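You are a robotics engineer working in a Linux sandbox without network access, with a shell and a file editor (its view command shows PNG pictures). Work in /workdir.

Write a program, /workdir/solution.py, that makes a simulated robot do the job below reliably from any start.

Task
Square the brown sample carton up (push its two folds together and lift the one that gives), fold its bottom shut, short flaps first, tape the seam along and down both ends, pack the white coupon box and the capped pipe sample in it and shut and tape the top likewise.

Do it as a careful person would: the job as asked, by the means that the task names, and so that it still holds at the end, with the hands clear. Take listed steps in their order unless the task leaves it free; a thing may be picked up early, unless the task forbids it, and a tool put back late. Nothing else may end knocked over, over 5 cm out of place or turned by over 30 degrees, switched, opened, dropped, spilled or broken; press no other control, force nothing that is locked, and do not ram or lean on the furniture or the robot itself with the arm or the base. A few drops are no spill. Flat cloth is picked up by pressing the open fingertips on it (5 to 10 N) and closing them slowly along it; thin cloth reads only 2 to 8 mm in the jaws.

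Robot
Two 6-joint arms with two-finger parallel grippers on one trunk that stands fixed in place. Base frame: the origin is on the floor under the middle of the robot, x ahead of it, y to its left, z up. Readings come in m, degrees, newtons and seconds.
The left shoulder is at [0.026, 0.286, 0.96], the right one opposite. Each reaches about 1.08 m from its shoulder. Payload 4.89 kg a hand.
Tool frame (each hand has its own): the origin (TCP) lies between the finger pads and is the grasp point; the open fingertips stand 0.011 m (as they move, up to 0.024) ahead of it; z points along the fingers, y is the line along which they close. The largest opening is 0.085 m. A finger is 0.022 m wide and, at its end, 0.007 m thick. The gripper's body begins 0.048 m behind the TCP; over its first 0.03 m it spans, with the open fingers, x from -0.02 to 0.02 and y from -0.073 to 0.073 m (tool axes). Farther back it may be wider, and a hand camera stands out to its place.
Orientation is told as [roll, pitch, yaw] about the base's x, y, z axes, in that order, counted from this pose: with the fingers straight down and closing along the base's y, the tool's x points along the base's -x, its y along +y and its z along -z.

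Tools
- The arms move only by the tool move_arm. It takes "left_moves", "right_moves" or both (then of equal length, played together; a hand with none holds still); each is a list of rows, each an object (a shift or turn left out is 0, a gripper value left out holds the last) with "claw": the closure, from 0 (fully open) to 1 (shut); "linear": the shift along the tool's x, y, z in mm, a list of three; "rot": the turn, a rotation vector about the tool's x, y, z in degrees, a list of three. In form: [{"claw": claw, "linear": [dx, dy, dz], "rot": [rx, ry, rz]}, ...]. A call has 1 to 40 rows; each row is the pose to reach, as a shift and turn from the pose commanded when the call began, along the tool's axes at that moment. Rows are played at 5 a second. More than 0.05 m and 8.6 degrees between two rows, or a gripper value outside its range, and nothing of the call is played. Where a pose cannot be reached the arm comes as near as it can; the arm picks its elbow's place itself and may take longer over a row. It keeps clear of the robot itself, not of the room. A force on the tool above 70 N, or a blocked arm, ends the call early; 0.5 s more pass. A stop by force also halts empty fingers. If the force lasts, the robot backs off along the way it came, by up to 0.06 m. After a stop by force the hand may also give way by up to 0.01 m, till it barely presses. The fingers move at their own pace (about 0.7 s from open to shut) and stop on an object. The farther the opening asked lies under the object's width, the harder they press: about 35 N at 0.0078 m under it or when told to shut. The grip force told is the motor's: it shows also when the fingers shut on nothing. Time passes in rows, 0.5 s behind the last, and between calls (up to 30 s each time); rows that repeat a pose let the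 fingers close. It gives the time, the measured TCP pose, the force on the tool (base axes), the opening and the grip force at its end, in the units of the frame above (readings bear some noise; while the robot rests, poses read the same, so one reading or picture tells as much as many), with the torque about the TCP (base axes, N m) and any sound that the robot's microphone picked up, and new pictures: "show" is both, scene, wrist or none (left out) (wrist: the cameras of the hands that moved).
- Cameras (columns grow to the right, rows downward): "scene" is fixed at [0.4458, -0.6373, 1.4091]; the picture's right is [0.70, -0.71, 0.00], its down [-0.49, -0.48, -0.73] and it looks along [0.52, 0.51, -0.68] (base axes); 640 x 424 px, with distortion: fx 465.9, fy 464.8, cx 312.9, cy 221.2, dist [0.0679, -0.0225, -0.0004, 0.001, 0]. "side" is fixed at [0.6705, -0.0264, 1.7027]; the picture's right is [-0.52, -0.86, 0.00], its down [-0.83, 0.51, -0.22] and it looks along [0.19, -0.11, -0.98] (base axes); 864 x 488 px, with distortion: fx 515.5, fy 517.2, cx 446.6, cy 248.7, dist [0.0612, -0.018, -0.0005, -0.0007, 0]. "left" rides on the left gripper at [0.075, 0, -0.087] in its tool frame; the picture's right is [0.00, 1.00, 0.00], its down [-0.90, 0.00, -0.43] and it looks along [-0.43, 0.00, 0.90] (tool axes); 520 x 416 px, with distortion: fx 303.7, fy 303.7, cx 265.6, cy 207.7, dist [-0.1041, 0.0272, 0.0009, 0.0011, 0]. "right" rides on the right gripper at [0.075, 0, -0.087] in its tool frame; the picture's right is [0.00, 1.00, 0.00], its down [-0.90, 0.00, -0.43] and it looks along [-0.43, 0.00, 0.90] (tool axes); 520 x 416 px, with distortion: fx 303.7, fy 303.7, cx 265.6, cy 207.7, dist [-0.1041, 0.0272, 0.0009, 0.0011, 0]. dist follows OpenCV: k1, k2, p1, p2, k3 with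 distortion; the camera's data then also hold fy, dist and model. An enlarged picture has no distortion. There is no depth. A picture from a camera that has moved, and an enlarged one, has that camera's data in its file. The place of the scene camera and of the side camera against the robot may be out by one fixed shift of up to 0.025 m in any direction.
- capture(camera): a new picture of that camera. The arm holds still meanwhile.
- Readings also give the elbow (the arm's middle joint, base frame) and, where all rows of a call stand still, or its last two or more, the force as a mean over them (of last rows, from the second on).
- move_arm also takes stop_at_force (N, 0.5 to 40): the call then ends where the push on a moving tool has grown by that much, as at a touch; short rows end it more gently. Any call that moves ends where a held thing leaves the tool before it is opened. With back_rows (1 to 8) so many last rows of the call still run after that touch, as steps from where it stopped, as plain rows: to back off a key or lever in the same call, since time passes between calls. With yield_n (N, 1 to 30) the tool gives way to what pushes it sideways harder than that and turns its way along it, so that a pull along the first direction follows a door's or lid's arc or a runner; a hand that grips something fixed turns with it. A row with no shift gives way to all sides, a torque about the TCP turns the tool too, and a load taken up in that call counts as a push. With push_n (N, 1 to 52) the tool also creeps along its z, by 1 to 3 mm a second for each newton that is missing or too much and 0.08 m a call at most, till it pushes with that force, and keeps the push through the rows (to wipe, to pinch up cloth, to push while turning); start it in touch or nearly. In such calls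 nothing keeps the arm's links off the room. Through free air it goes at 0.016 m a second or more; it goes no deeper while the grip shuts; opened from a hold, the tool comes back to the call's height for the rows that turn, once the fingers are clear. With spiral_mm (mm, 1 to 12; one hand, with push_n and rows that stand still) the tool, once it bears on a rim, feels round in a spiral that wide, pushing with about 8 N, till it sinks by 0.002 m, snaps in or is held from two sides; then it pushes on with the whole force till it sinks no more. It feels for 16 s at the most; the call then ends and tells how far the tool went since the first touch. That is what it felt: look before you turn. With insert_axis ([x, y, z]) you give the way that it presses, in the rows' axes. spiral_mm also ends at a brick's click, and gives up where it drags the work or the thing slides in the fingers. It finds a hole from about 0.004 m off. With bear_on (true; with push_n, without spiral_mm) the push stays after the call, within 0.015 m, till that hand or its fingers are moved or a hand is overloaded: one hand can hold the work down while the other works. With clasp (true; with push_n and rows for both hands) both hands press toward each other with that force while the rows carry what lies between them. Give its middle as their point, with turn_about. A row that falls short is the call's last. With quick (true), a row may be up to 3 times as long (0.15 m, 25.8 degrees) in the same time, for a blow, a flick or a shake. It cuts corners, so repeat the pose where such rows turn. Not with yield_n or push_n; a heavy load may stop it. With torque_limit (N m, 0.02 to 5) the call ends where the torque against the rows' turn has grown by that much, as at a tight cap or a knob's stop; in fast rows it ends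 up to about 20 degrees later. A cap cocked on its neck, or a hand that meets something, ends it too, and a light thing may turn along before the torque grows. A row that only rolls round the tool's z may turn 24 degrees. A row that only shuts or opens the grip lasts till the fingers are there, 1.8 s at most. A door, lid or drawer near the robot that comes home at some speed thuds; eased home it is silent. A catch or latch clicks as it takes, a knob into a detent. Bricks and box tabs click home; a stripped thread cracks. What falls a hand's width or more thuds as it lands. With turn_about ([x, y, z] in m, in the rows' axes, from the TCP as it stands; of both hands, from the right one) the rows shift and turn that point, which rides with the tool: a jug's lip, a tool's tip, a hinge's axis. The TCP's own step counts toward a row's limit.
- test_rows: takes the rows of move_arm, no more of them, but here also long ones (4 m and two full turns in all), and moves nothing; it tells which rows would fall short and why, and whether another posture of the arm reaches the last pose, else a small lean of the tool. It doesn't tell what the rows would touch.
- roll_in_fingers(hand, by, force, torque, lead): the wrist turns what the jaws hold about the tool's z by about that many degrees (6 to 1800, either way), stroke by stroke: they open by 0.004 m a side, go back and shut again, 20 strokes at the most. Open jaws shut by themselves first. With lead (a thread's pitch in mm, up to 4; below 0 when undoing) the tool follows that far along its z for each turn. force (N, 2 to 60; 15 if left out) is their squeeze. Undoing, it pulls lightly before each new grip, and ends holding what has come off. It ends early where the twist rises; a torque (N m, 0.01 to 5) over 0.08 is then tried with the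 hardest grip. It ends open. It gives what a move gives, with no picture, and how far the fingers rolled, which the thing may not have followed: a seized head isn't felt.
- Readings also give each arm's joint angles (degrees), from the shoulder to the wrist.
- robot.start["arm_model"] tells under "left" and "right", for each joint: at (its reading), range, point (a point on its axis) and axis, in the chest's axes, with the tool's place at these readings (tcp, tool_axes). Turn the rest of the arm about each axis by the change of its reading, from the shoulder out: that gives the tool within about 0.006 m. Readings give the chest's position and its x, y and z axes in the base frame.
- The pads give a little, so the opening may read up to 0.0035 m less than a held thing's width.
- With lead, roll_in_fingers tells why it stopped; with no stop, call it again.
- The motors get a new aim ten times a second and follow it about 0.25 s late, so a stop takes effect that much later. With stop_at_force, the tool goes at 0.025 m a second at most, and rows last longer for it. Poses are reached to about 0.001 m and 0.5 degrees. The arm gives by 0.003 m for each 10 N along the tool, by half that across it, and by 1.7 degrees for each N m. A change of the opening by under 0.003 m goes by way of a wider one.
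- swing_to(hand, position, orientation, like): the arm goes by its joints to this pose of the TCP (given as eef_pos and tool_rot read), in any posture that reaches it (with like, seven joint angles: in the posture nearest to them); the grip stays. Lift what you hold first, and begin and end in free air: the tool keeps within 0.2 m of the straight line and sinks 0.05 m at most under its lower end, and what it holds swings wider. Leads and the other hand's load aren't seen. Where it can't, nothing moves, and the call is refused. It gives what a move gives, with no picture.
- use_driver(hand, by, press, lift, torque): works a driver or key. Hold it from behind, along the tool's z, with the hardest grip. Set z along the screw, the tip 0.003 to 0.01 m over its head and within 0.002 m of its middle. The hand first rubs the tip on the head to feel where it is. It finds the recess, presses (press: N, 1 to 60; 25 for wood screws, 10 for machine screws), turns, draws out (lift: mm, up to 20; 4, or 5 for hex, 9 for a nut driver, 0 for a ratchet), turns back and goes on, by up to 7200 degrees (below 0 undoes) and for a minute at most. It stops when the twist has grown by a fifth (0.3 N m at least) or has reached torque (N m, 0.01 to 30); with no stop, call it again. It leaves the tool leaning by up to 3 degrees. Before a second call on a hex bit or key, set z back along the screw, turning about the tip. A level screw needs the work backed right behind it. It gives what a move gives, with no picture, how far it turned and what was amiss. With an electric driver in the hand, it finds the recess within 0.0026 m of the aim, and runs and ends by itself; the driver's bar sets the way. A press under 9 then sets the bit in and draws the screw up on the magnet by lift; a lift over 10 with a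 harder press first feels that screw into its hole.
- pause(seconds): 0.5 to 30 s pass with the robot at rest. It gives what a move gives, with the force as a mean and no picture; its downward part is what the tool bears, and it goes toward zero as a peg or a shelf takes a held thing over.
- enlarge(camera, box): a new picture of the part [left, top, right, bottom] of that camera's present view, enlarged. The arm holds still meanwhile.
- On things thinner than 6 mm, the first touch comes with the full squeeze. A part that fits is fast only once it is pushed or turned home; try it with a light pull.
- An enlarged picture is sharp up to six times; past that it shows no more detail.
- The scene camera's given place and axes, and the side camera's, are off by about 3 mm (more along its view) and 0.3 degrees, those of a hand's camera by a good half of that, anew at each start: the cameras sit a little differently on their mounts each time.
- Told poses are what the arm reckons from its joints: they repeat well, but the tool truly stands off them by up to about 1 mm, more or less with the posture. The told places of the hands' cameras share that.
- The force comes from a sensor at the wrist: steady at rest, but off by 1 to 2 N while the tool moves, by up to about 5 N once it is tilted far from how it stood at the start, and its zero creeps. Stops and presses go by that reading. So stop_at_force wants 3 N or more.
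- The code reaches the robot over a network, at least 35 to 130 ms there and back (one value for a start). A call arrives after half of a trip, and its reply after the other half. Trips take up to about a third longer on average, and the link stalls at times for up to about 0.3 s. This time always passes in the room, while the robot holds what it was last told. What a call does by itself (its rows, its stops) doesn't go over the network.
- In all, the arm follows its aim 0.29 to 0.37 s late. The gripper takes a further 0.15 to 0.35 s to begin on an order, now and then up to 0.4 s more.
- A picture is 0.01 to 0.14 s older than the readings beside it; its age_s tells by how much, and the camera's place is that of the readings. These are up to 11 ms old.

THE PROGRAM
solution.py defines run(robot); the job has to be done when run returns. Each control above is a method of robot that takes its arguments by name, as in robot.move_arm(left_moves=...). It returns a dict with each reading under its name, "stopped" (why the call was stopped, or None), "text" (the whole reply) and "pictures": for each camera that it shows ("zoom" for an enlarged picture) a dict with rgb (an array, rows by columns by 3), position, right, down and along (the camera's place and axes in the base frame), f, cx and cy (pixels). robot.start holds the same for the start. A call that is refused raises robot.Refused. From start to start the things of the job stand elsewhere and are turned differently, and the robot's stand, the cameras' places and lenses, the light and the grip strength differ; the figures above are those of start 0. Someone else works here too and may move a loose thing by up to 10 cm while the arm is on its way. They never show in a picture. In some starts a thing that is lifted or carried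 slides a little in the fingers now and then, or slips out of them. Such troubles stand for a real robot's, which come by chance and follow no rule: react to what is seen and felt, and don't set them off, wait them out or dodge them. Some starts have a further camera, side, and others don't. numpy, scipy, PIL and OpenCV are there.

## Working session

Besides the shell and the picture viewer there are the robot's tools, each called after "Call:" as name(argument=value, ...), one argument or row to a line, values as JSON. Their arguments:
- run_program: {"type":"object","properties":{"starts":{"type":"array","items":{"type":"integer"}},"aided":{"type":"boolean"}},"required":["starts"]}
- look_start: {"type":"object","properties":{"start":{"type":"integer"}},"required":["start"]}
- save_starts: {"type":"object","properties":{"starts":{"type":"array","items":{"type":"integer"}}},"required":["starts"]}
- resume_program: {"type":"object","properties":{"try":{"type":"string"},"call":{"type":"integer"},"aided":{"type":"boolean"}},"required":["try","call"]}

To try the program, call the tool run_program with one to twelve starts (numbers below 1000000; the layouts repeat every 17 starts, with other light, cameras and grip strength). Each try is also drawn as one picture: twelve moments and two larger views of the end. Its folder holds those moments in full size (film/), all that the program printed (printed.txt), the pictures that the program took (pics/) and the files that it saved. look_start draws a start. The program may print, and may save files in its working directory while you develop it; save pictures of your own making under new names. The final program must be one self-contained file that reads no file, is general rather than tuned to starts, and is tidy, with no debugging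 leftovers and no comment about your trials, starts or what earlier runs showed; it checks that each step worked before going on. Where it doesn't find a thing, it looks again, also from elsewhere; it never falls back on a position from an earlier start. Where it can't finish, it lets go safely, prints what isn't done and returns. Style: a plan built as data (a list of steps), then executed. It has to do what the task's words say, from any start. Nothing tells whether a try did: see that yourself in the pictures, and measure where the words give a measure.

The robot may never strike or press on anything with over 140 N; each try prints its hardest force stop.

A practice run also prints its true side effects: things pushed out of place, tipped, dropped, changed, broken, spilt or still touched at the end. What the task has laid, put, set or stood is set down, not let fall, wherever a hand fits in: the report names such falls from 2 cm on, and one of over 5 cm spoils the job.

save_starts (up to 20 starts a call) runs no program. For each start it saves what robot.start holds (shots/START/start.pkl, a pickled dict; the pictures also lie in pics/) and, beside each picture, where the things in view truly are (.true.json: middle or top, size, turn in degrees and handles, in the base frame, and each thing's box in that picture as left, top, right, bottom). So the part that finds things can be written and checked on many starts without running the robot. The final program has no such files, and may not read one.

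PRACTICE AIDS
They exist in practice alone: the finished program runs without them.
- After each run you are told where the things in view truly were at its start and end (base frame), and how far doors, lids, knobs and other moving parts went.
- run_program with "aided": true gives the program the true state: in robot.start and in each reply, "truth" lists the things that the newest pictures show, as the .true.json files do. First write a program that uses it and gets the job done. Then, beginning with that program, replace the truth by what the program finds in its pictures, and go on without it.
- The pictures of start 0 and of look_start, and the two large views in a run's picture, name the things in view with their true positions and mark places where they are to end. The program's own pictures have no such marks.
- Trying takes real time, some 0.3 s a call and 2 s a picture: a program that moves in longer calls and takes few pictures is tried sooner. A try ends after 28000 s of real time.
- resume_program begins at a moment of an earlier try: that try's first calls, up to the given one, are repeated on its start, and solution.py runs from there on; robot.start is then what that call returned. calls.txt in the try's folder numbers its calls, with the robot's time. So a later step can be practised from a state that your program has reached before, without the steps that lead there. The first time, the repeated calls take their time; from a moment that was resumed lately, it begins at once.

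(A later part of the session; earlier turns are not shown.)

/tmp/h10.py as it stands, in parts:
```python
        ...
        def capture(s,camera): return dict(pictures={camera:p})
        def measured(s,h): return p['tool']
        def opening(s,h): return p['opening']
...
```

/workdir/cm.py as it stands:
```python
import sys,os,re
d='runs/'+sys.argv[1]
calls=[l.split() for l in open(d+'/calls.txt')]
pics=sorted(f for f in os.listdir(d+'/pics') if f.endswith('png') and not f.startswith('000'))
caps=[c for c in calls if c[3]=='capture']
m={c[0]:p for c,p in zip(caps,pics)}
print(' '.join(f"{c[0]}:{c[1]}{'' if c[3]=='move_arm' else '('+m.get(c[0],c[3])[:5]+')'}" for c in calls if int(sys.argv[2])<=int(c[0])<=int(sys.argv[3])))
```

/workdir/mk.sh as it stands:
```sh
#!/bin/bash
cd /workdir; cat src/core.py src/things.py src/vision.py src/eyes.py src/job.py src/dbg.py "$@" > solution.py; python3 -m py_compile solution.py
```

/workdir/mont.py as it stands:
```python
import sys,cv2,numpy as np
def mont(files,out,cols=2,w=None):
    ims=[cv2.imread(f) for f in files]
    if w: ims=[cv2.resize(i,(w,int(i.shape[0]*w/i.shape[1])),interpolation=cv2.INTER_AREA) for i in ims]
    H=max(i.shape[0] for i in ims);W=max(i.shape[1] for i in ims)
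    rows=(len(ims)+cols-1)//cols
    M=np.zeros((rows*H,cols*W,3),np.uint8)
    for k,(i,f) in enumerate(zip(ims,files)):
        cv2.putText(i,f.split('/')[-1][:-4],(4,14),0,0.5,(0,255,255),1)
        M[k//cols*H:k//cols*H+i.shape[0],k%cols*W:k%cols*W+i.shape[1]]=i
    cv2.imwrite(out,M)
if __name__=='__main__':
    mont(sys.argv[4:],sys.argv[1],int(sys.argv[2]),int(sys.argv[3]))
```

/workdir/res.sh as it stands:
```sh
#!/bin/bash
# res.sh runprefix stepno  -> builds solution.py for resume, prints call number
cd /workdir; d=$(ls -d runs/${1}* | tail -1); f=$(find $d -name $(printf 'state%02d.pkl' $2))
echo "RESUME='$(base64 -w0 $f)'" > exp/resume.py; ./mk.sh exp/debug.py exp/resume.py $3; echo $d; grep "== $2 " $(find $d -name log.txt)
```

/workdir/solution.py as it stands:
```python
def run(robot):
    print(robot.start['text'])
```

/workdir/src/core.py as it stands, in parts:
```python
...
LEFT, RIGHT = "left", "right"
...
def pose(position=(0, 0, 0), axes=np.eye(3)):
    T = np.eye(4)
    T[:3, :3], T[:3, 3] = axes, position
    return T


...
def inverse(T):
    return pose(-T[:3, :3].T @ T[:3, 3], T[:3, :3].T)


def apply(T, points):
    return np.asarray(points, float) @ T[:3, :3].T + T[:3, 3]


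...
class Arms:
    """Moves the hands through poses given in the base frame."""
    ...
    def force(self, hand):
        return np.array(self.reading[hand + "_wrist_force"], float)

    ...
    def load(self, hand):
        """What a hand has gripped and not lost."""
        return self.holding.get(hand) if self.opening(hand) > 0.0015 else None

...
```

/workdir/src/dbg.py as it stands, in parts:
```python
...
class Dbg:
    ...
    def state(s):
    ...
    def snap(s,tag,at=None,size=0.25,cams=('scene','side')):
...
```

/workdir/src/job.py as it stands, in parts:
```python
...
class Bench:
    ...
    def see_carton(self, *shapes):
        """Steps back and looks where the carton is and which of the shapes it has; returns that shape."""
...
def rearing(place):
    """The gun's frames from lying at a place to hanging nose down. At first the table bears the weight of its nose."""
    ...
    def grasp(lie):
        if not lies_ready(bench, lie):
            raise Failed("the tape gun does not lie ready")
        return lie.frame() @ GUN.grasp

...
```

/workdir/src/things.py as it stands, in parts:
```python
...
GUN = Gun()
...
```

Call:
resume_program(
  try="049_start116",
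  call=185,
  aided=true,
)

```text
start 116: the program ran to its end; ended at 385 s after 0 calls; force stops 0; side effects: tape gun is still touched; picture: runs/051_start116/film.png
truly, at the start (base frame, m): brown sample carton middle [0.815, 0.071, 0.742], turned -84.0 degrees; white coupon box middle [0.946, 0.244, 0.756], turned 60.0 degrees; brown sample carton inside top [0.771, 0.067, 0.818], turned -84.0 degrees; capped pipe sample middle [0.801, 0.246, 0.762], turned 120.0 degrees; brown sample carton back bottom flap middle [0.741, -0.087, 0.751], turned to 0.0 degrees (shut 90.0, open 0.0); brown sample carton right bottom flap middle [0.749, -0.121, 0.744], turned to -0.0 degrees (shut 90.0, open 0.0); brown sample carton front bottom flap middle [0.727, 0.063, 0.742], turned to 0.0 degrees (shut 90.0, open 0.0); brown sample carton back wall middle [0.83, -0.078, 0.751], turned to 178.0 degrees (shut 90.0, open 0.0); brown sample carton left bottom flap middle [0.727, 0.098, 0.748], turned to 0.0 degrees (shut 90.0, open 0.0); red tape gun middle [0.824, -0.308, 0.769], turned 11.0 degrees
truly, at the end (base frame, m): brown sample carton middle [0.724, 0.038, 0.866], turned 179.0 degrees; white coupon box middle [0.804, 0.306, 0.756], turned 1.0 degrees; brown sample carton inside top [0.724, -0.038, 0.911], turned 179.0 degrees; capped pipe sample middle [0.685, 0.304, 0.762], turned 126.0 degrees; red tape gun middle [0.775, -0.265, 0.893], turned 131.0 degrees; brown sample carton back wall middle [0.719, -0.115, 0.866], turned to 91.4 degrees (shut 90.0, open 0.0); brown sample carton back bottom flap middle [0.72, -0.077, 0.917], turned to 90.1 degrees (shut 90.0, open 0.0); brown sample carton back top flap middle [0.719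, -0.115, 0.778], turned to 0.0 degrees (shut 90.0, open 0.0); brown sample carton left bottom flap middle [0.795, -0.038, 0.913], turned to 90.0 degrees (shut 90.0, open 0.0); brown sample carton left wall middle [0.834, -0.04, 0.866], turned to 88.5 degrees (shut 90.0, open 0.0); brown sample carton front bottom flap middle [0.724, 0.0, 0.917], turned to 90.3 degrees (shut 90.0, open 0.0); brown sample carton left top flap middle [0.834, -0.04, 0.782], turned to 0.0 degrees (shut 90.0, open 0.0); brown sample carton front top flap middle [0.724, 0.038, 0.778], turned to 1.3 degrees (shut 90.0, open 0.0)
truly, parts that move: brown sample carton back bottom flap turns from 90 (shut) to 0 (open) degrees: 0 at the start, 0 to 90.3 on the way, 90.1 at the end; brown sample carton right bottom flap turns from 90 (shut) to 0 (open) degrees: -0 at the start, -0.1 to 160.8 on the way, 90 at the end; brown sample carton front bottom flap turns from 90 (shut) to 0 (open) degrees: 0 at the start, 0 to 90.3 on the way, 90.3 at the end; brown sample carton back wall turns from 90 (shut) to 0 (open) degrees: 178 at the start, 45 to 178 on the way, 91.4 at the end; brown sample carton left bottom flap turns from 90 (shut) to 0 (open) degrees: 0 at the start, -1.8 to 162.1 on the way, 90 at the end; brown sample carton left wall turns from 90 (shut) to 0 (open) degrees: 2 at the start, 2 to 135 on the way, 88.5 at the end; brown sample carton left top flap turns from 90 (shut) to 0 (open) degrees: 0 at the start, 0 to 0 on the way, 0 at the end; brown sample carton front top flap turns from 90 (shut) to 0 (open) degrees: 0 at the start, 0 to 1.4 on the way, 1.3 at the end
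time_s: 385.4
left_eef_pos: [0.6345, 0.2608, 1.1609]
left_tool_rot: [-28.1, -4.4, 2.4]
left_wrist_force: [-0.2, -0.2, 0.6]
left_moment: [0.11, -0.05, -0.04]
left_opening: 0.0852
left_gripper_force: 0.0
left_joint angles: [-9.2, 6.4, 0.0, 85.1, 92.2, 61.6, -7.6]
left_elbow: [0.1081, 0.4208, 1.3821]
right_eef_pos: [0.7684, -0.2945, 0.9583]
right_tool_rot: [0.0, 35.4, -69.3]
right_wrist_force: [-0.7, 2.4, 0.9]
right_moment: [-0.44, 0.19, 0.06]
right_opening: 0.022
right_gripper_force: 28.9
right_joint angles: [-10.6, 39.9, 0.0, 64.4, 83.9, 60.3, 53.2]
right_elbow: [0.3291, -0.4629, 1.2861]
right joints allow a turn about the tool's z of: [120.0, -220.0]
chest position: [-0.0001, 0.0005, 0.96]
chest axes: [[1.0, 0.0001, -0.0001], [-0.0001, 1.0, -0.0003], [0.0001, 0.0003, 1.0]]
stopped in row 6 (right hand): the force on the tool changed by as much as was asked; the commanded pose now lies on the row's line, as far along as the tool got
```

```bash
cd /workdir
cat src/{core,things,vision,eyes,job}.py > sol0.py
cat > t1.py <<'E'
from sol0 import *
np.set_printoptions(precision=4,suppress=True,linewidth=200)
def T(p,r): return pose(p,Rotation.from_euler('xyz',r,degrees=True).as_matrix()@FINGERS_DOWN)
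for p,r,m in (([0.7684, -0.2945, 0.9583],[0.0, 35.4, -69.3],[0.775, -0.265, 0.893]),([0.7676, -0.3637, 0.9504],[0.1, 32.3, -71.6],None)):
    F=T(p,r)@inverse(GUN.grasp); H=apply(F,GUN.hull); k=H[:,2].argmin()
    print(apply(F,GUN.middle),m,H[k],GUN.hull[k],np.degrees(np.arcsin(-F[2,0])))
    if m: print(apply(inverse(F),m)-GUN.middle)
for k,F in enumerate(rearing([0.735,-0.344,11])):
    H=apply(F,GUN.hull); j=H[:,2].argmin()
    print(k,(F@GUN.grasp)[:3,3],H[j],GUN.hull[j])
E
python3 t1.py; grep -h "left the tool" runs/04[0-3]*/log.txt | sed 's/W=.*//; s/; the comm.*one//' | cut -c1-150 | grep "right hand" | grep "o0\.[0-9]" | head -40
```

```text
[ 0.791  -0.3033  0.9099] [0.775, -0.265, 0.893] [ 0.7536 -0.3472  0.7569] [ 0.2475 -0.0325  0.004 ] 70.39999999999999
[ 0.002  -0.0014 -0.0447]
[ 0.7907 -0.3758  0.903 ] None [ 0.7543 -0.426   0.7517] [ 0.2475 -0.0325  0.004 ] 67.29989036549739
0 [ 0.7772 -0.3358  0.77  ] [ 0.7919 -0.3482  0.74  ] [ 0.055 -0.015  0.   ]
1 [ 0.7765 -0.333   0.7871] [ 0.973  -0.3436  0.74  ] [ 0.241 -0.029  0.   ]
2 [ 0.7759 -0.3302  0.8039] [ 0.9655 -0.36    0.74  ] [ 0.241 -0.029  0.   ]
3 [ 0.7752 -0.3275  0.8202] [ 0.9548 -0.375   0.74  ] [ 0.241 -0.029  0.   ]
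4 [ 0.7745 -0.3247  0.8359] [ 0.941 -0.388  0.74 ] [ 0.241 -0.029  0.   ]
5 [ 0.7738 -0.3219  0.8509] [ 0.9247 -0.3985  0.74  ] [ 0.241 -0.029  0.   ]
6 [ 0.7731 -0.3191  0.865 ] [ 0.9064 -0.4062  0.74  ] [ 0.241 -0.029  0.   ]
7 [ 0.7725 -0.3164  0.8786] [ 0.8915 -0.4173  0.74  ] [ 0.2475 -0.0325  0.004 ]
8 [ 0.7718 -0.3136  0.8914] [ 0.8698 -0.4186  0.74  ] [ 0.2475 -0.0325  0.004 ]
9 [ 0.7711 -0.3108  0.903 ] [ 0.8478 -0.4162  0.74  ] [ 0.2475 -0.0325  0.004 ]
10 [ 0.7704 -0.308   0.9134] [ 0.8261 -0.41    0.74  ] [ 0.2475 -0.0325  0.004 ]
11 [ 0.7697 -0.3052  0.9224] [ 0.8054 -0.4001  0.74  ] [ 0.2475 -0.0325  0.004 ]
12 [ 0.7691 -0.3025  0.9301] [ 0.7862 -0.3868  0.74  ] [ 0.2475 -0.0325  0.004 ]
13 [ 0.7684 -0.2997  0.9377] [ 0.7693 -0.3704  0.7413] [ 0.2475 -0.0325  0.004 ]
14 [ 0.7677 -0.2969  0.9457] [ 0.7551 -0.3514  0.7447] [ 0.2475 -0.0325  0.004 ]
15 [ 0.767  -0.2941  0.9559] [ 0.744  -0.3302  0.7517] [ 0.2475 -0.0325  0.004 ]
16 [ 0.7664 -0.2914  0.967 ] [ 0.7364 -0.3074  0.7611] [ 0.2475 -0.0325  0.004 ]
17 [ 0.7657 -0.2886  0.9765] [ 0.7325 -0.2837  0.7706] [ 0.2475 -0.0325  0.004 ]
18 [ 0.765  -0.2858  0.9845] [ 0.7325 -0.2598  0.78  ] [ 0.2475 -0.0325  0.004 ]
#121  R[788,-413,930] F[1.1,-1.7,-2.1] o0.0 | stopped in row 8 (right hand): the held thing left the tool 
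#165  L[680,-52,936] F[-0.6,-2.7,5.4] o86.4 R[810,-332,1018] F[1.3,-1.4,-4.1] o0.0 | stopped in row 7 (right hand): the held thing left the tool 
#126  R[768,-295,952] F[2.3,-0.6,0.3] o0.0 | stopped in row 18 (right hand): the held thing left the tool 
#405  R[765,-500,984] F[-0.1,0.3,-1.6] o0.0 | stopped in row 21 (right hand): the held thing left the tool 
#504  R[801,-530,883] F[-0.2,-0.1,-0.1] o0.0 | stopped in row 13 (right hand): the held thing left the tool 
```

```bash
cd /workdir; cat > exp/probe2.py <<'E'
_print=print
def run(robot):
    R=Dbg(robot); arms=Arms(R); np.set_printoptions(precision=1,suppress=True)
    def rep(tag):
        R.capture(camera='scene'); R.capture(camera='right')
        t=R.truth.get('red tape gun'); G=GUN.grasp@inverse(arms.measured(RIGHT))
        h,c=apply(G,t['handles'][0]),apply(G,t['centre'])
        print(tag,'TCP',arms.measured(RIGHT)[:3,3]*1000,'handle',h*1000,'mid',(c-GUN.middle)*1000,'pivot',np.degrees(np.arctan2((c-h)[2],(c-h)[0])).round(1),arms.force(RIGHT),arms.opening(RIGHT))
    rep('now')
    R.snap('x',arms.measured(RIGHT)[:3,3]-0.05*Z,0.3)
E
./mk.sh exp/probe2.py
```

```text
(no output)
```

Call:
resume_program(
  try="049_start116",
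  call=184,
  aided=true,
)

```text
start 116: the program ran to its end; ended at 383 s after 6 calls; force stops 0; side effects: tape gun is still touched; picture: runs/052_start116/film.png
truly, at the start (base frame, m): brown sample carton middle [0.815, 0.071, 0.742], turned -84.0 degrees; white coupon box middle [0.946, 0.244, 0.756], turned 60.0 degrees; brown sample carton inside top [0.771, 0.067, 0.818], turned -84.0 degrees; capped pipe sample middle [0.801, 0.246, 0.762], turned 120.0 degrees; brown sample carton back bottom flap middle [0.741, -0.087, 0.751], turned to 0.0 degrees (shut 90.0, open 0.0); brown sample carton right bottom flap middle [0.749, -0.121, 0.744], turned to -0.0 degrees (shut 90.0, open 0.0); brown sample carton front bottom flap middle [0.727, 0.063, 0.742], turned to 0.0 degrees (shut 90.0, open 0.0); brown sample carton back wall middle [0.83, -0.078, 0.751], turned to 178.0 degrees (shut 90.0, open 0.0); brown sample carton left bottom flap middle [0.727, 0.098, 0.748], turned to 0.0 degrees (shut 90.0, open 0.0); red tape gun middle [0.824, -0.308, 0.769], turned 11.0 degrees
truly, at the end (base frame, m): brown sample carton middle [0.724, 0.038, 0.866], turned 179.0 degrees; white coupon box middle [0.804, 0.306, 0.756], turned 1.0 degrees; brown sample carton inside top [0.724, -0.038, 0.911], turned 179.0 degrees; capped pipe sample middle [0.685, 0.304, 0.762], turned 126.0 degrees; red tape gun middle [0.782, -0.284, 0.938], turned 101.0 degrees; brown sample carton back wall middle [0.719, -0.115, 0.866], turned to 91.4 degrees (shut 90.0, open 0.0); brown sample carton back bottom flap middle [0.72, -0.077, 0.917], turned to 90.1 degrees (shut 90.0, open 0.0); brown sample carton left bottom flap middle [0.795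, -0.038, 0.913], turned to 90.0 degrees (shut 90.0, open 0.0); brown sample carton back top flap middle [0.719, -0.115, 0.778], turned to 0.0 degrees (shut 90.0, open 0.0); brown sample carton left wall middle [0.834, -0.04, 0.866], turned to 88.5 degrees (shut 90.0, open 0.0); brown sample carton right bottom flap middle [0.648, -0.038, 0.913], turned to 90.0 degrees (shut 90.0, open 0.0); brown sample carton front bottom flap middle [0.724, 0.0, 0.917], turned to 90.3 degrees (shut 90.0, open 0.0); brown sample carton right wall middle [0.61, -0.037, 0.866], turned to 88.6 degrees (shut 90.0, open 0.0); brown sample carton left top flap middle [0.834, -0.04, 0.782], turned to 0.0 degrees (shut 90.0, open 0.0); brown sample carton right top flap middle [0.61, -0.037, 0.782], turned to -0.0 degrees (shut 90.0, open 0.0); brown sample carton front top flap middle [0.724, 0.038, 0.778], turned to 1.3 degrees (shut 90.0, open 0.0)
truly, parts that move: brown sample carton back bottom flap turns from 90 (shut) to 0 (open) degrees: 0 at the start, 0 to 90.3 on the way, 90.1 at the end; brown sample carton right bottom flap turns from 90 (shut) to 0 (open) degrees: -0 at the start, -0.1 to 160.8 on the way, 90 at the end; brown sample carton front bottom flap turns from 90 (shut) to 0 (open) degrees: 0 at the start, 0 to 90.3 on the way, 90.3 at the end; brown sample carton back wall turns from 90 (shut) to 0 (open) degrees: 178 at the start, 45 to 178 on the way, 91.4 at the end; brown sample carton left bottom flap turns from 90 (shut) to 0 (open) degrees: 0 at the start, -1.8 to 162.1 on the way, 90 at the end; brown sample carton left wall turns from 90 (shut) to 0 (open) degrees: 2 at the start, 2 to 135 on the way, 88.5 at the end; brown sample carton left top flap turns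 from 90 (shut) to 0 (open) degrees: 0 at the start, 0 to 0 on the way, 0 at the end; brown sample carton front top flap turns from 90 (shut) to 0 (open) degrees: 0 at the start, 0 to 1.4 on the way, 1.3 at the end
now TCP [ 764.8 -285.1  986.1] handle [-2.9  0.7 30.3] mid [-2.8 -1.4 -1.7] pivot -1.8 [-0.2  1.5 -2.3] 0.022
```

```bash
cd /workdir
ls runs/049_start115/pics | grep png | tr '\n' ' ' | sed 's/.png//g; s/_left/L/g; s/_right/R/g'; for d in runs/044_* runs/049_*; do echo $d $(grep -c . $d/printed.txt) $(grep -m3 Trouble $d/printed.txt | cut -c12-100 | tr '\n' '|'); done | cut -c6-250
```

```text
000L 000R 000_scene 000_side 003L 004R 008R 012L 016L 019L 031L 035L 036L 039L 040L 044L 045R 054L 055R 074L 075R 091L 092R 102L 103R 113L 114R 124L 125R 129R 130R 132R 137R 139R 145R 155R 203R 211L 212R 213L 215R 217R 220R 225R 226R 227R 230L 231R 242L 243R 254L 255R 264L 265R 268L 269L 272L 286L 287R 289L 295L 296L 299L 313L 314R 317R 320L 330L 331R 334L 335L 338L 352L 353R 355L 361L 362L 365L 379L 380R 382L 393L 394R 402L 403R 417L 418R 431L 432R 446L 447R 456L 457R 471L 472R 486L 487R 500L 501R 515L 516R 524L 525R 539L 540R 554L 555R 569L 570R 583L 584R 593L 594R 607L 608R 044_start100 1
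044_start101 1
044_start102 1
044_start103 1
044_start104 1
044_start105 7 'slide the flat carton between the hands': the flat carton is not on the work spot|'tape the bottom': no tape was heard coming off the roll|'let go': a move ended early: the pose is out of reach|
044_start106 1
044_start107 1
044_start108 1
044_start109 1
044_start110 1
044_start111 1
049_start112 1
049_start113 3 'slide the flat carton between the hands': the flat carton is not on the work spot|'tape the top': a move ended early: stopped in row 10 (right hand): the held thing left t|
049_start114 1
049_start115 28 'pack the coupon box': the left fingers stand 0.0000 m apart, not 0.0500 m|'pack the coupon box': the coupon box does not show in the carton|'pack the coupon box': a move ended early: the pose is out of reach|
049_start116 6 'leave the tape gun in its place after the bottom': the tape gun is nowhere in sight|'leave the tape gun in its place after the bottom': the tape gun is not back in its place|'leave the tape gun in its place after the bottom': the
049_start117 1
049_start118 25 'leave the tape gun in its place after the bottom': a move ended early: stopped in row 2 |'leave the tape gun in its place after the bottom': the tape gun is not back in its place|'leave the tape gun in its place after the bottom
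049_start119 1
049_start120 1
049_start121 25 'tape the bottom': a move ended early: stopped in row 13 (right hand): the held thing lef|'tape the bottom': the carton does not have the shape that it should|'tape the bottom': the tape gun is nowhere in sight|
049_start122 1
049_start123 1
```

```bash
cd /workdir; P=runs/049_start115/pics; python3 mont.py v/a.png 4 390 $P/{272_left,286_left,289_left,296_left,299_left,313_left,317_left,320_left,335_left,338_left,355_left,382_left,393_left,394_right,402_left,417_left}.png; python3 cm.py 049_start115 215 345
```

```text
215:472.7(254_l) 216:473.5(255_r) 217:477.3 218:480.4 219:482.4 220:488.4 221:490.5 222:491.9 223:495.4 224:495.6(264_l) 225:496.5(265_r) 226:498.7 227:500.5 228:500.6(268_l) 229:501.5(269_l) 230:502.7(test_) 231:505.1 232:505.2(272_l) 233:506.5(test_) 234:507.3 235:510.8 236:513.2 237:515.5 238:517.5 239:518.4 240:520.2 241:521.2 242:522.5 243:523.3 244:524.6 245:524.6(286_l) 246:525.6(287_r) 247:530.7 248:530.7(289_l) 249:532.9 250:536.4 251:537.2 252:539.1 253:539.1(295_l) 254:539.9(296_l) 255:541.1(test_) 256:543.7 257:543.8(299_l) 258:544.9(test_) 259:545.8 260:549.2 261:551.3 262:555.5 263:563.2 264:565.1 265:566.3 266:568.1 267:572.2 268:573.2 269:576.7 270:576.9(313_l) 271:577.6(314_r) 272:579.5 273:581.4 274:581.4(317_r) 275:583.1 276:584.9 277:585.0(320_l) 278:590.5 279:593.8 280:600.5 281:602.7 282:607.8 283:609.4 284:611.3 285:615.1 286:615.2(330_l) 287:616.0(331_r) 288:617.8 289:619.6 290:619.7(334_l) 291:620.4(335_l) 292:621.5(test_) 293:625.7 294:625.7(338_l) 295:626.9(test_) 296:627.7 297:631.2 298:633.2 299:636.1 300:643.7 301:645.5 302:647.6 303:649.5 304:653.7 305:654.8 306:658.4 307:658.5(352_l) 308:659.2(353_r) 309:664.1 310:664.1(355_l) 311:666.3 312:669.8 313:670.6 314:672.6 315:672.7(361_l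) 316:673.5(362_l) 317:674.4(test_) 318:676.9 319:676.9(365_l) 320:677.9(test_) 321:679.6 322:683.9 323:686.0 324:690.0 325:697.6 326:699.4 327:701.1 328:703.1 329:707.2 330:708.2 331:711.7 332:711.7(379_l) 333:712.5(380_r) 334:717.4 335:717.5(382_l) 336:719.6 337:723.0 338:726.2 339:729.3 340:732.9 341:736.8 342:740.0 343:741.5 344:744.9 345:745.0(393_l)[ WARN:0@0.067] global loadsave.cpp:275 findDecoder imread_('runs/049_start115/pics/317_left.png'): can't open/read file: check file path/integrity
Traceback (most recent call last):
  File "/workdir/mont.py", line 13, in <module>
    mont(sys.argv[4:],sys.argv[1],int(sys.argv[2]),int(sys.argv[3]))
    ~~~~^^^^^^^^^^^^^^^^^^^^^^^^^^^^^^^^^^^^^^^^^^^^^^^^^^^^^^^^^^^^
  File "/workdir/mont.py", line 4, in mont
    if w: ims=[cv2.resize(i,(w,int(i.shape[0]*w/i.shape[1])),interpolation=cv2.INTER_AREA) for i in ims]
                                   ^^^^^^^
AttributeError: 'NoneType' object has no attribute 'shape'
```

View /workdir/v/a.png

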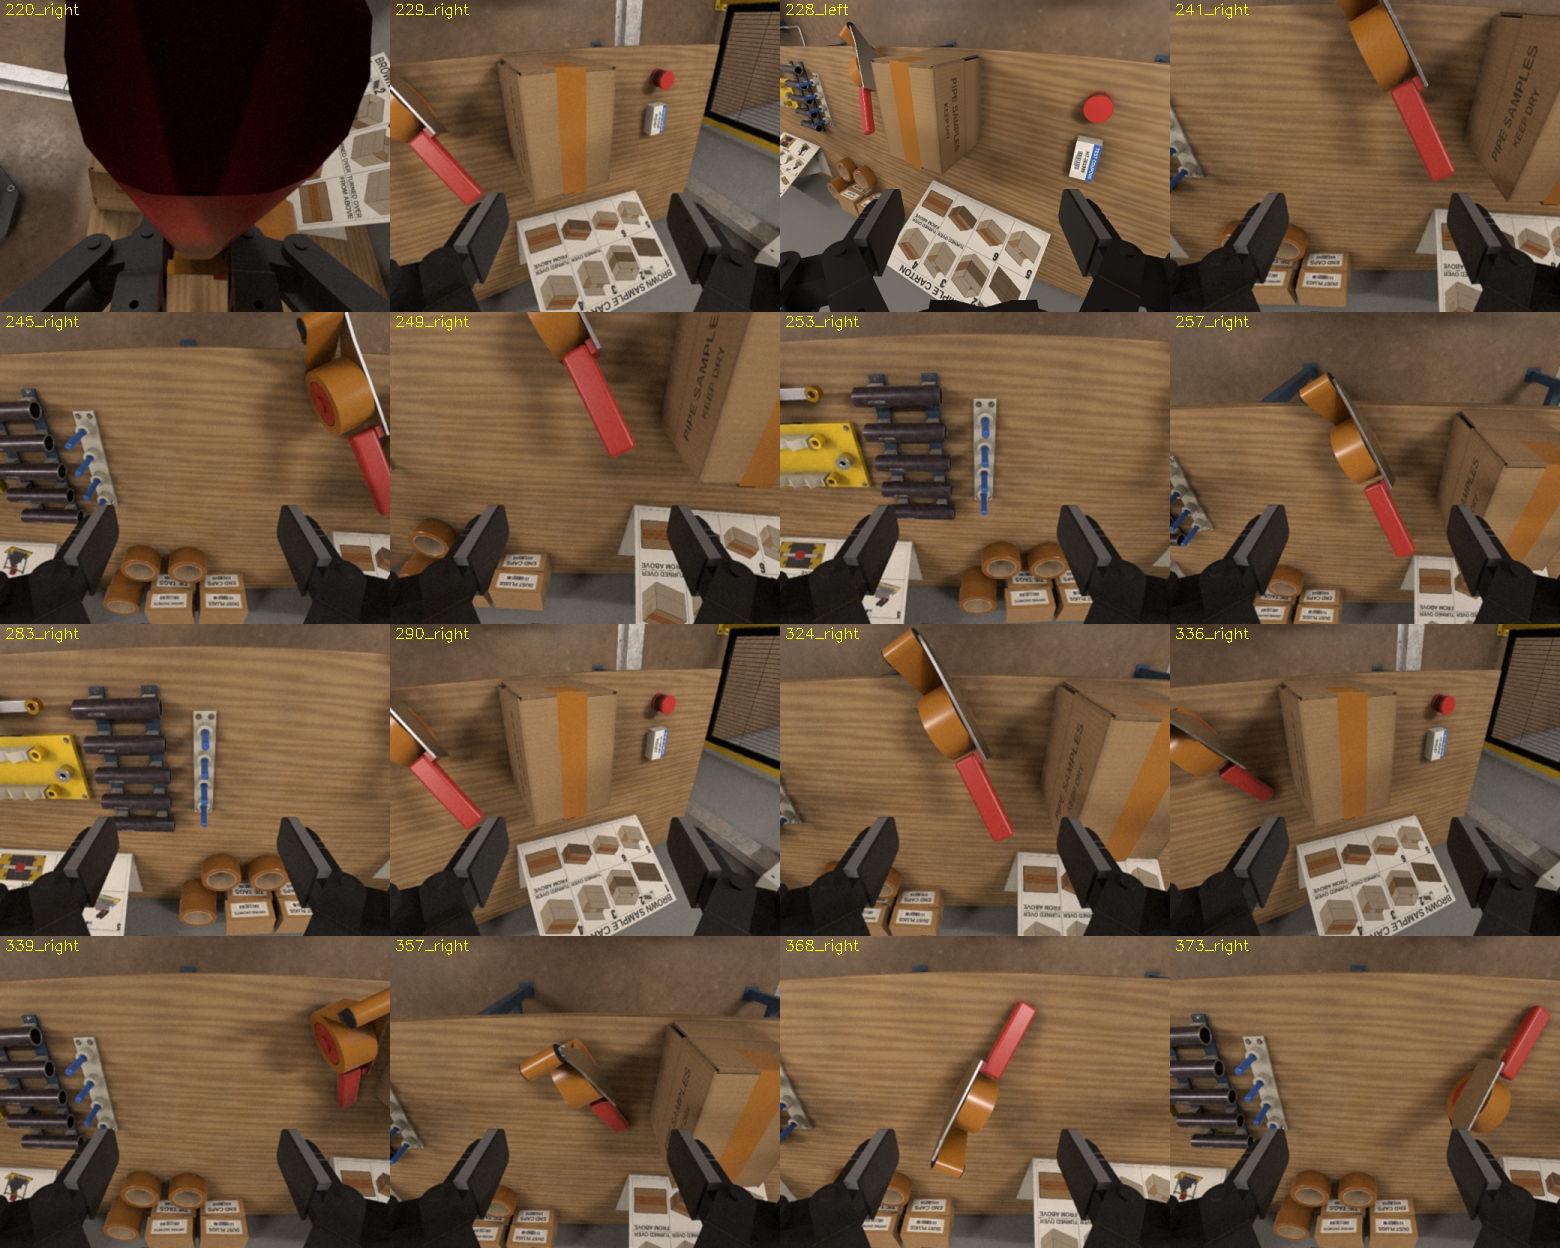

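```bash
cd /workdir; P=runs/049_start115/pics; rm v/a.png; python3 mont.py v/a.png 4 360 $(for n in 272 289 299 313 317 320 338 355 382 393 402 417; do ls $P/${n}_*.png; done)
```

```text
(no output)
```

View /workdir/v/a.png

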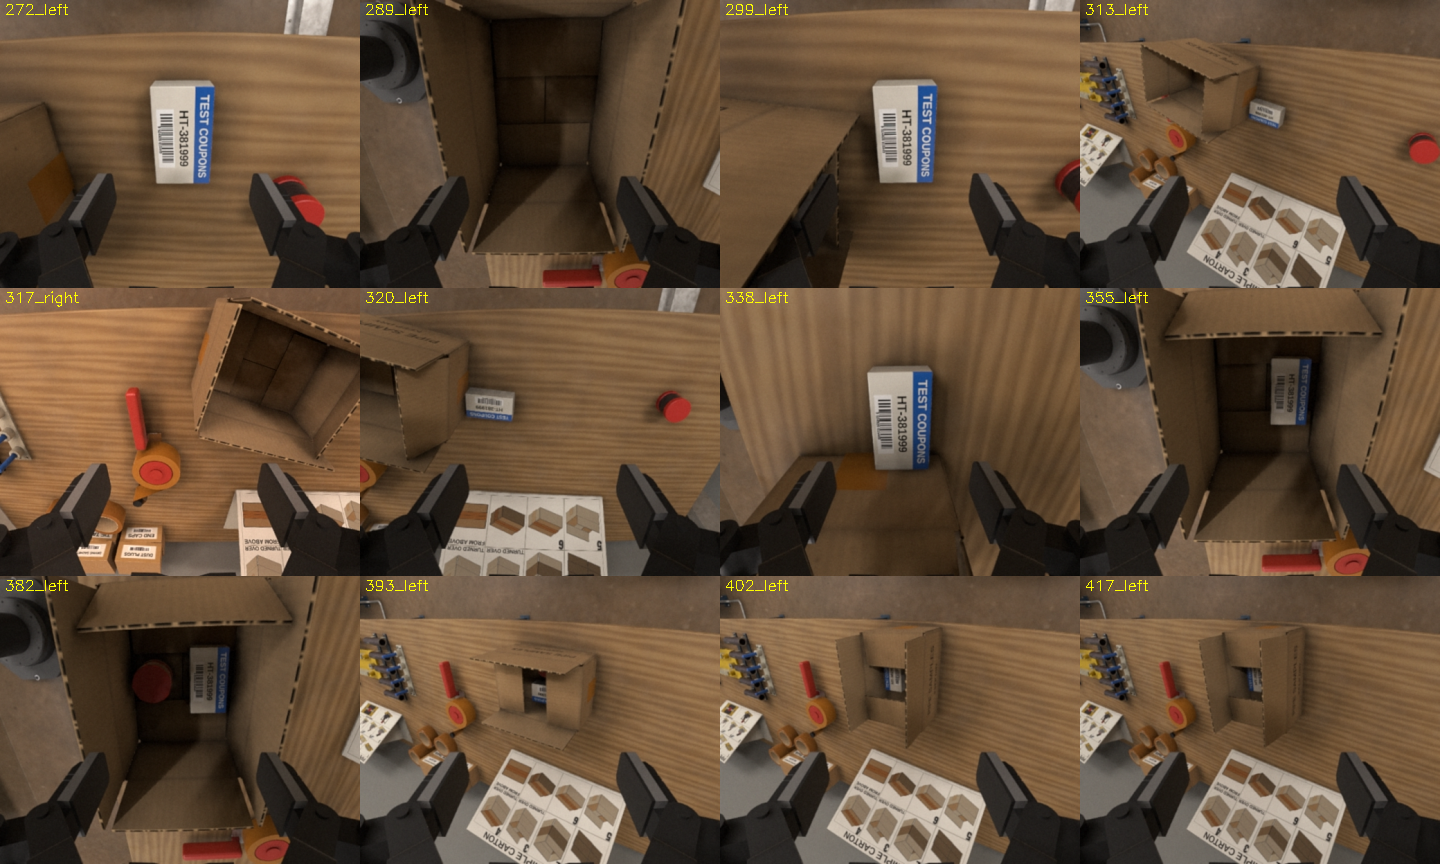

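```bash
cd /workdir
cat > exp/p115.py <<'E'
def PRELUDE(bench,R):
    bench.spot[1]=bench.arms.told[LEFT][1,3]-0.2; bench.taping_spot[1]=max(-0.05,bench.spot[1]-0.1)
    bench.carton_place=bench.spot.copy(); bench.see_carton()
    go=bench.arms.go
    def go2(*a,**k):
        go(*a,**k); R.capture(camera='scene'); R.p('   ',R.state(),R.truth['inside top']['centre'])
    bench.arms.go=go2
    return 15
LAST=15
E
./res.sh 042_start26 15 exp/p115.py
```

```text
runs/042_start26
== 15 fold the top's short flaps @381
```

Call:
resume_program(
  try="049_start115",
  call=337,
  aided=true,
)

```text
start 115: the program ran to its end; ended at 730 s after 6 calls; force stops 0; side effects: none; picture: runs/053_start115/film.png
truly, at the start (base frame, m): brown sample carton middle [0.8, -0.063, 0.742], turned -61.0 degrees; white coupon box middle [0.753, 0.143, 0.756], turned -20.0 degrees; brown sample carton inside top [0.761, -0.084, 0.818], turned -61.0 degrees; capped pipe sample middle [0.769, 0.312, 0.762], turned -158.0 degrees; brown sample carton back bottom flap middle [0.795, -0.237, 0.751], turned to 0.0 degrees (shut 90.0, open 0.0); brown sample carton front bottom flap middle [0.723, -0.106, 0.742], turned to 0.0 degrees (shut 90.0, open 0.0); brown sample carton left bottom flap middle [0.709, -0.073, 0.748], turned to 0.0 degrees (shut 90.0, open 0.0); brown sample carton back wall middle [0.873, -0.194, 0.751], turned to 178.0 degrees (shut 90.0, open 0.0); brown sample carton left wall middle [0.783, -0.032, 0.748], turned to 2.0 degrees (shut 90.0, open 0.0); brown sample carton back top flap middle [0.951, -0.151, 0.751], turned to 0.0 degrees (shut 90.0, open 0.0); red tape gun middle [0.883, -0.425, 0.769], turned 3.0 degrees; brown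 sample carton front top flap middle [0.878, -0.02, 0.742], turned to 0.0 degrees (shut 90.0, open 0.0); brown sample carton left top flap middle [0.858, 0.009, 0.748], turned to 0.0 degrees (shut 90.0, open 0.0)
truly, at the end (base frame, m): brown sample carton middle [0.661, -0.059, 0.793], turned 89.0 degrees; white coupon box middle [0.774, -0.057, 0.763], turned -89.0 degrees; brown sample carton inside top [0.738, -0.06, 0.748], turned 89.0 degrees; capped pipe sample middle [0.698, -0.057, 0.766], turned 126.0 degrees; brown sample carton left top flap middle [0.737, -0.17, 0.877], turned to -0.6 degrees (shut 90.0, open 0.0); brown sample carton right top flap middle [0.74, 0.035, 0.872], turned to 29.5 degrees (shut 90.0, open 0.0); brown sample carton left wall middle [0.737, -0.169, 0.792], turned to 87.8 degrees (shut 90.0, open 0.0); brown sample carton right wall middle [0.739, 0.054, 0.792], turned to 87.8 degrees (shut 90.0, open 0.0); brown sample carton front top flap middle [0.66, -0.059, 0.881], turned to -1.1 degrees (shut 90.0, open 0.0); brown sample carton back top flap middle [0.815, -0.056, 0.881], turned to -0.1 degrees (shut 90.0, open 0.0); brown sample carton left bottom flap middle [0.736, -0.131, 0.746], turned to 89.8 degrees (shut 90.0, open 0.0); brown sample carton back wall middle [0.815, -0.056, 0.792], turned to 92.2 degrees (shut 90.0, open 0.0); brown sample carton front bottom flap middle [0.699, -0.06, 0.742], turned to 90.1 degrees (shut 90.0, open 0.0); brown sample carton back bottom flap middle [0.777, -0.055, 0.742], turned to 89.9 degrees (shut 90.0, open 0.0); red tape gun middle [0.886, -0.422, 0.769], turned 2.0 degrees; leaflet middle [1.146, -0.001, 0.873], turned -94.0 degrees
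truly, parts that move: brown sample carton back bottom flap turns from 90 (shut) to 0 (open) degrees: 0 at the start, 0 to 90.3 on the way, 89.9 at the end; brown sample carton front bottom flap turns from 90 (shut) to 0 (open) degrees: 0 at the start, -0.4 to 90.3 on the way, 90.1 at the end; brown sample carton left bottom flap turns from 90 (shut) to 0 (open) degrees: 0 at the start, -2.1 to 162.9 on the way, 89.8 at the end; brown sample carton back wall turns from 90 (shut) to 0 (open) degrees: 178 at the start, 45 to 178 on the way, 92.2 at the end; brown sample carton left wall turns from 90 (shut) to 0 (open) degrees: 2 at the start, 2 to 135 on the way, 87.8 at the end; brown sample carton back top flap turns from 90 (shut) to 0 (open) degrees: 0 at the start, -0.1 to 0.8 on the way, -0.1 at the end; brown sample carton front top flap turns from 90 (shut) to 0 (open) degrees: 0 at the start, -1.5 to 2.3 on the way, -1.1 at the end; brown sample carton left top flap turns from 90 (shut) to 0 (open) degrees: 0 at the start, -0.6 to 0.2 on the way, -0.6 at the end
('CRASH',)
```

```bash
cd /workdir; cat runs/053_start115/log.txt | cut -c1-220
```

```text
#382  L[635,150,1160] F[-1.5,0.0,-1.4] o85.1 R[635,-250,1160] F[0.0,0.0,-0.8] o85.1 W=87.8 ft=-1 lb=90 C[661,-59,793] y89 t90
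#383  L[636,150,1160] F[-1.7,-0.4,-1.3] o85.1 R[635,-250,1160] F[0.1,0.1,-1.0] o85.1 W=87.8 ft=-1 lb=90 C[661,-59,793] y89 t90
  look1 carton [ 0.736  -0.0561  0.5543] [0.21] 90.0 (90.0, 90.0) (0.0, 0.0) err (array([-1.8,  2.2, -0.7]), 89.0, 90) 0.3s
== 15 fold the top's short flaps @385
#386  L[734,101,965] F[-1.7,-0.5,-0.9] o0.0 g20 R[737,-213,965] F[-0.4,0.8,-1.3] o0.0 g21 W=87.8 bb=90 fb=90 ft=-1 lb=90 rb=90 rt=30 C[661,-59,793] y89 t90
CRASH 1476, in carry_out
    if not succeeds(step.do, bench, step.name) and not any(succeeds(let_go, bench, "let go") for _ in range(3)):
           ~~~~~~~~^^^^^^^^^^^^^^^^^^^^^^^^^^^
  File "solution.py", line 1466, in succeeds
    action(bench)
    ~~~~~~^^^^^^^
  File "solution.py", line 1094, in fold_short_flaps
    sweep = reach_for_flaps(bench, HALF_LENGTH, SHORT_HINGE, lambda angle: np.interp(angle, [0, 150], [25, 4]), 1.0)
  File "solution.py", line 1085, in reach_for_flaps
    bench.arms.go(for_both(lambda h: raised(pusher(h, -25), 0.06)), claw=claw, hold=1)
    ~~~~~~~~~~~~~^^^^^^^^^^^^^^^^^^^^^^^^^^^^^^^^^^^^^^^^^^^^^^^^^^^^^^^^^^^^^^^^^^^^^
  File "solution.py", line 1620, in go2
    go(*a,**k); R.capture(camera='scene'); R.p('   ',R.state(),R.truth['inside top']['centre'])
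                                                               ~~~~~~~^^^^^^^^^^^^^^
KeyError: 'inside top'

!! CRASH
```

```bash
cd /workdir; sed -i "s/,R.truth\['inside top'\]\['centre'\])/)/" exp/p115.py; ./res.sh 042_start26 15 exp/p115.py
```

```text
runs/042_start26
== 15 fold the top's short flaps @381
```

Call:
resume_program(
  try="049_start115",
  call=337,
  aided=true,
)

```text
start 115: the program ran to its end; ended at 751 s after 19 calls; force stops 0; side effects: none; picture: runs/054_start115/film.png
truly, at the start (base frame, m): brown sample carton middle [0.8, -0.063, 0.742], turned -61.0 degrees; white coupon box middle [0.753, 0.143, 0.756], turned -20.0 degrees; brown sample carton inside top [0.761, -0.084, 0.818], turned -61.0 degrees; capped pipe sample middle [0.769, 0.312, 0.762], turned -158.0 degrees; brown sample carton back bottom flap middle [0.795, -0.237, 0.751], turned to 0.0 degrees (shut 90.0, open 0.0); brown sample carton front bottom flap middle [0.723, -0.106, 0.742], turned to 0.0 degrees (shut 90.0, open 0.0); brown sample carton left bottom flap middle [0.709, -0.073, 0.748], turned to 0.0 degrees (shut 90.0, open 0.0); brown sample carton back wall middle [0.873, -0.194, 0.751], turned to 178.0 degrees (shut 90.0, open 0.0); brown sample carton left wall middle [0.783, -0.032, 0.748], turned to 2.0 degrees (shut 90.0, open 0.0); brown sample carton back top flap middle [0.951, -0.151, 0.751], turned to 0.0 degrees (shut 90.0, open 0.0); red tape gun middle [0.883, -0.425, 0.769], turned 3.0 degrees; brown sample carton front top flap middle [0.878, -0.02, 0.742], turned to 0.0 degrees (shut 90.0, open 0.0); brown sample carton left top flap middle [0.858, 0.009, 0.748], turned to 0.0 degrees (shut 90.0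, open 0.0)
truly, at the end (base frame, m): brown sample carton middle [0.662, -0.047, 0.792], turned 89.0 degrees; white coupon box middle [0.774, -0.045, 0.763], turned -90.0 degrees; capped pipe sample middle [0.698, -0.045, 0.766], turned 125.0 degrees; brown sample carton front top flap middle [0.661, -0.047, 0.881], turned to -1.1 degrees (shut 90.0, open 0.0); brown sample carton right top flap middle [0.741, 0.029, 0.844], turned to 83.3 degrees (shut 90.0, open 0.0); brown sample carton left top flap middle [0.736, -0.119, 0.836], turned to 94.8 degrees (shut 90.0, open 0.0); brown sample carton back top flap middle [0.815, -0.044, 0.881], turned to -0.1 degrees (shut 90.0, open 0.0); brown sample carton right wall middle [0.74, 0.066, 0.792], turned to 87.8 degrees (shut 90.0, open 0.0); brown sample carton left wall middle [0.737, -0.157, 0.792], turned to 87.8 degrees (shut 90.0, open 0.0); brown sample carton right bottom flap middle [0.741, 0.028, 0.745], turned to 89.7 degrees (shut 90.0, open 0.0); brown sample carton left bottom flap middle [0.736, -0.119, 0.745], turned to 89.7 degrees (shut 90.0, open 0.0)
truly, parts that move: brown sample carton back bottom flap turns from 90 (shut) to 0 (open) degrees: 0 at the start, 0 to 90 on the way, 90 at the end; brown sample carton front bottom flap turns from 90 (shut) to 0 (open) degrees: 0 at the start, 0 to 90.1 on the way, 90.1 at the end; brown sample carton left bottom flap turns from 90 (shut) to 0 (open) degrees: 0 at the start, 0 to 89.8 on the way, 89.7 at the end; brown sample carton back wall turns from 90 (shut) to 0 (open) degrees: 178 at the start, 92.2 to 178 on the way, 92.2 at the end; brown sample carton left wall turns from 90 (shut) to 0 (open) degrees: 2 at the start, 2 to 87.8 on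 the way, 87.8 at the end; brown sample carton back top flap turns from 90 (shut) to 0 (open) degrees: 0 at the start, -0.1 to 0 on the way, -0.1 at the end; brown sample carton front top flap turns from 90 (shut) to 0 (open) degrees: 0 at the start, -1.1 to 0 on the way, -1.1 at the end; brown sample carton left top flap turns from 90 (shut) to 0 (open) degrees: 0 at the start, -0.6 to 172 on the way, 94.8 at the end
('DONE',)
```

```bash
cd /workdir; cat runs/054_start115/log.txt | sed 's/[bflr]b=-*[0-9]* //g' | cut -c1-220
```

```text
#382  L[635,150,1160] F[-1.5,0.0,-1.4] o85.1 R[635,-250,1160] F[0.0,0.0,-0.8] o85.1 W=87.8 ft=-1 rt=30 C[661,-59,793] y89 t90
#383  L[636,150,1160] F[-1.7,-0.4,-1.3] o85.1 R[635,-250,1160] F[0.1,0.1,-1.0] o85.1 W=87.8 ft=-1 rt=30 C[661,-59,793] y89 t90
  look1 carton [ 0.736  -0.0561  0.5543] [0.21] 90.0 (90.0, 90.0) (0.0, 0.0) err (array([-1.8,  2.2, -0.7]), 89.0, 90) 0.3s
== 15 fold the top's short flaps @385
#386  L[734,101,965] F[-1.7,-0.4,-0.9] o0.0 g20 R[737,-214,966] F[0.1,0.3,-0.9] o0.0 g21 W=87.8 ft=-1 rt=30 C[661,-59,793] y89 t90
    W=87.8 ft=-1 rt=30 C[661,-59,793] y89 t90
#388  L[734,101,905] F[-1.2,-0.2,-0.8] o0.0 R[737,-213,906] F[0.0,0.3,-0.7] o0.0 W=87.8 ft=-1 rt=30 C[661,-59,793] y89 t90
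    W=87.8 ft=-1 rt=30 C[661,-59,793] y89 t90
#390  L[735,6,868] F[-1.2,0.9,2.6] o0.0 R[736,-118,870] F[2.0,0.0,5.7] o0.0 W=87.8 ft=-1 lt=84 rt=89 C[662,-43,792] y89 t90
    W=87.8 ft=-1 lt=84 rt=89 C[662,-43,792] y89 t90
#392  L[734,30,813] F[-0.6,-3.0,-0.2] o0.0 R[736,-140,816] F[-0.1,6.5,3.5] o0.0 W=87.8 ft=-1 lt=172 rt=154 C[662,-47,792] y89 t90
    W=87.8 ft=-1 lt=172 rt=154 C[662,-47,792] y89 t90
#394  L[735,18,894] F[-0.8,-0.2,-1.3] o0.0 R[736,-130,893] F[-0.1,0.7,-1.3] o0.0 W=87.8 ft=-1 lt=95 rt=83 C[662,-47,792] y89 t90
    W=87.8 ft=-1 lt=95 rt=83 C[662,-47,792] y89 t90
#396  L[735,17,1039] F[-0.8,-0.3,-1.4] o0.0 R[736,-130,1040] F[-0.3,0.2,-1.1] o0.0 W=87.8 ft=-1 lt=95 rt=83 C[662,-47,792] y89 t90
#397  L[634,150,1160] F[-1.5,-0.5,-1.4] o85.1 R[635,-250,1160] F[-0.1,0.6,-1.3] o85.1 W=87.8 ft=-1 lt=95 rt=83 C[662,-47,792] y89 t90
    W=87.8 ft=-1 lt=95 rt=83 C[662,-47,792] y89 t90
  look2 carton [ 0.736  -0.0441  0.    ] [0.23, 0.2, 0.16] 90.0 (90.0, 90.0) (90.0, 0.0) err (array([-2.8,  2.9,  0.3]), 89.0, 90) 0.8s
!! DONE
```

```bash
cd /workdir
cat > t2.py <<'E'
import json,glob
for s in range(17):
    T={}
    for f in glob.glob(f'shots/{s}/**/*.true.json',recursive=True):
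        j=json.load(open(f)); 
        for t in (j['things'] if isinstance(j,dict) else j): T[t['name']]=t
    g=T.get('red tape gun')
    print(s,g and (g['centre'][:2],g['yaw']),[(n,t.get('centre',t.get('top'))[:2],t.get('yaw')) for n,t in T.items() if 'carton' not in n and 'gun' not in n and 'coupon' not in n and 'pipe s' not in n])
E
python3 t2.py; cat top.py | head -30; ls shots/0 shots/0/pics
```

```text
0 None []
1 None []
2 ([0.834, -0.436], 10.0) []
3 None []
4 None []
5 ([0.876, -0.468], 26.0) []
6 ([0.818, -0.575], 17.0) []
7 None []
8 ([0.839, -0.435], 26.0) []
9 None []
10 None []
11 ([0.834, -0.586], 10.0) []
12 ([0.821, -0.478], -1.0) []
13 ([0.883, -0.425], 3.0) []
14 ([0.824, -0.308], 11.0) []
15 ([0.79, -0.444], 6.0) []
16 None []
from geo import *
ims=[]
for s in range(17):
    d=pickle.load(open(f'shots/{s}/start.pkl','rb'))
    o=ortho(d['pictures']['side'],0.45,1.25,-0.75,0.55,0.74,0.003)
    for x in (0.6,0.8,1.0): cv2.line(o,(0,int((1.25-x)/.003)),(500,int((1.25-x)/.003)),(0,255,0),1)
    for y in (-0.4,0,0.4): cv2.line(o,(int((.55-y)/.003),0),(int((.55-y)/.003),500),(0,255,0),1)
    cv2.putText(o,str(s),(5,20),0,0.7,(255,255,0),2)
    ims.append(o)
ims+= [ims[0]*0]*3
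cv2.imwrite('v/a.png',np.vstack([np.hstack(ims[4*i:4*i+4]) for i in range(5)])[...,::-1])
p=load('runs/002_start0/pics/006_zoom.png')
print(onz(p,[(383,215),(307,215),(459,217),(380,63),(357,90),(374,93)],0.793))
print(onz(p,[(443,283),(466,272),(524,440),(560,422)],0.783))
p=load('runs/002_start0/pics/008_zoom.png')
print(onz(p,[(435,592),(397,592),(473,594),(383,655),(422,663)],0.793))
p=load('runs/002_start0/pics/009_zoom.png')
print(onz(p,[(1288-864,672-486),(1172-864,633-486),(1190-864,681-486)],0.793))
p=load('runs/002_start0/pics/007_zoom.png')
print(onz(p,[(1134-864,173)],0.793))
shots/0:
pics
start.pkl

shots/0/pics:
000_left.json
000_left.png
000_left.true.json
000_right.json
000_right.png
000_right.true.json
000_scene.json
000_scene.png
000_scene.true.json
000_side.json
000_side.png
000_side.true.json
```

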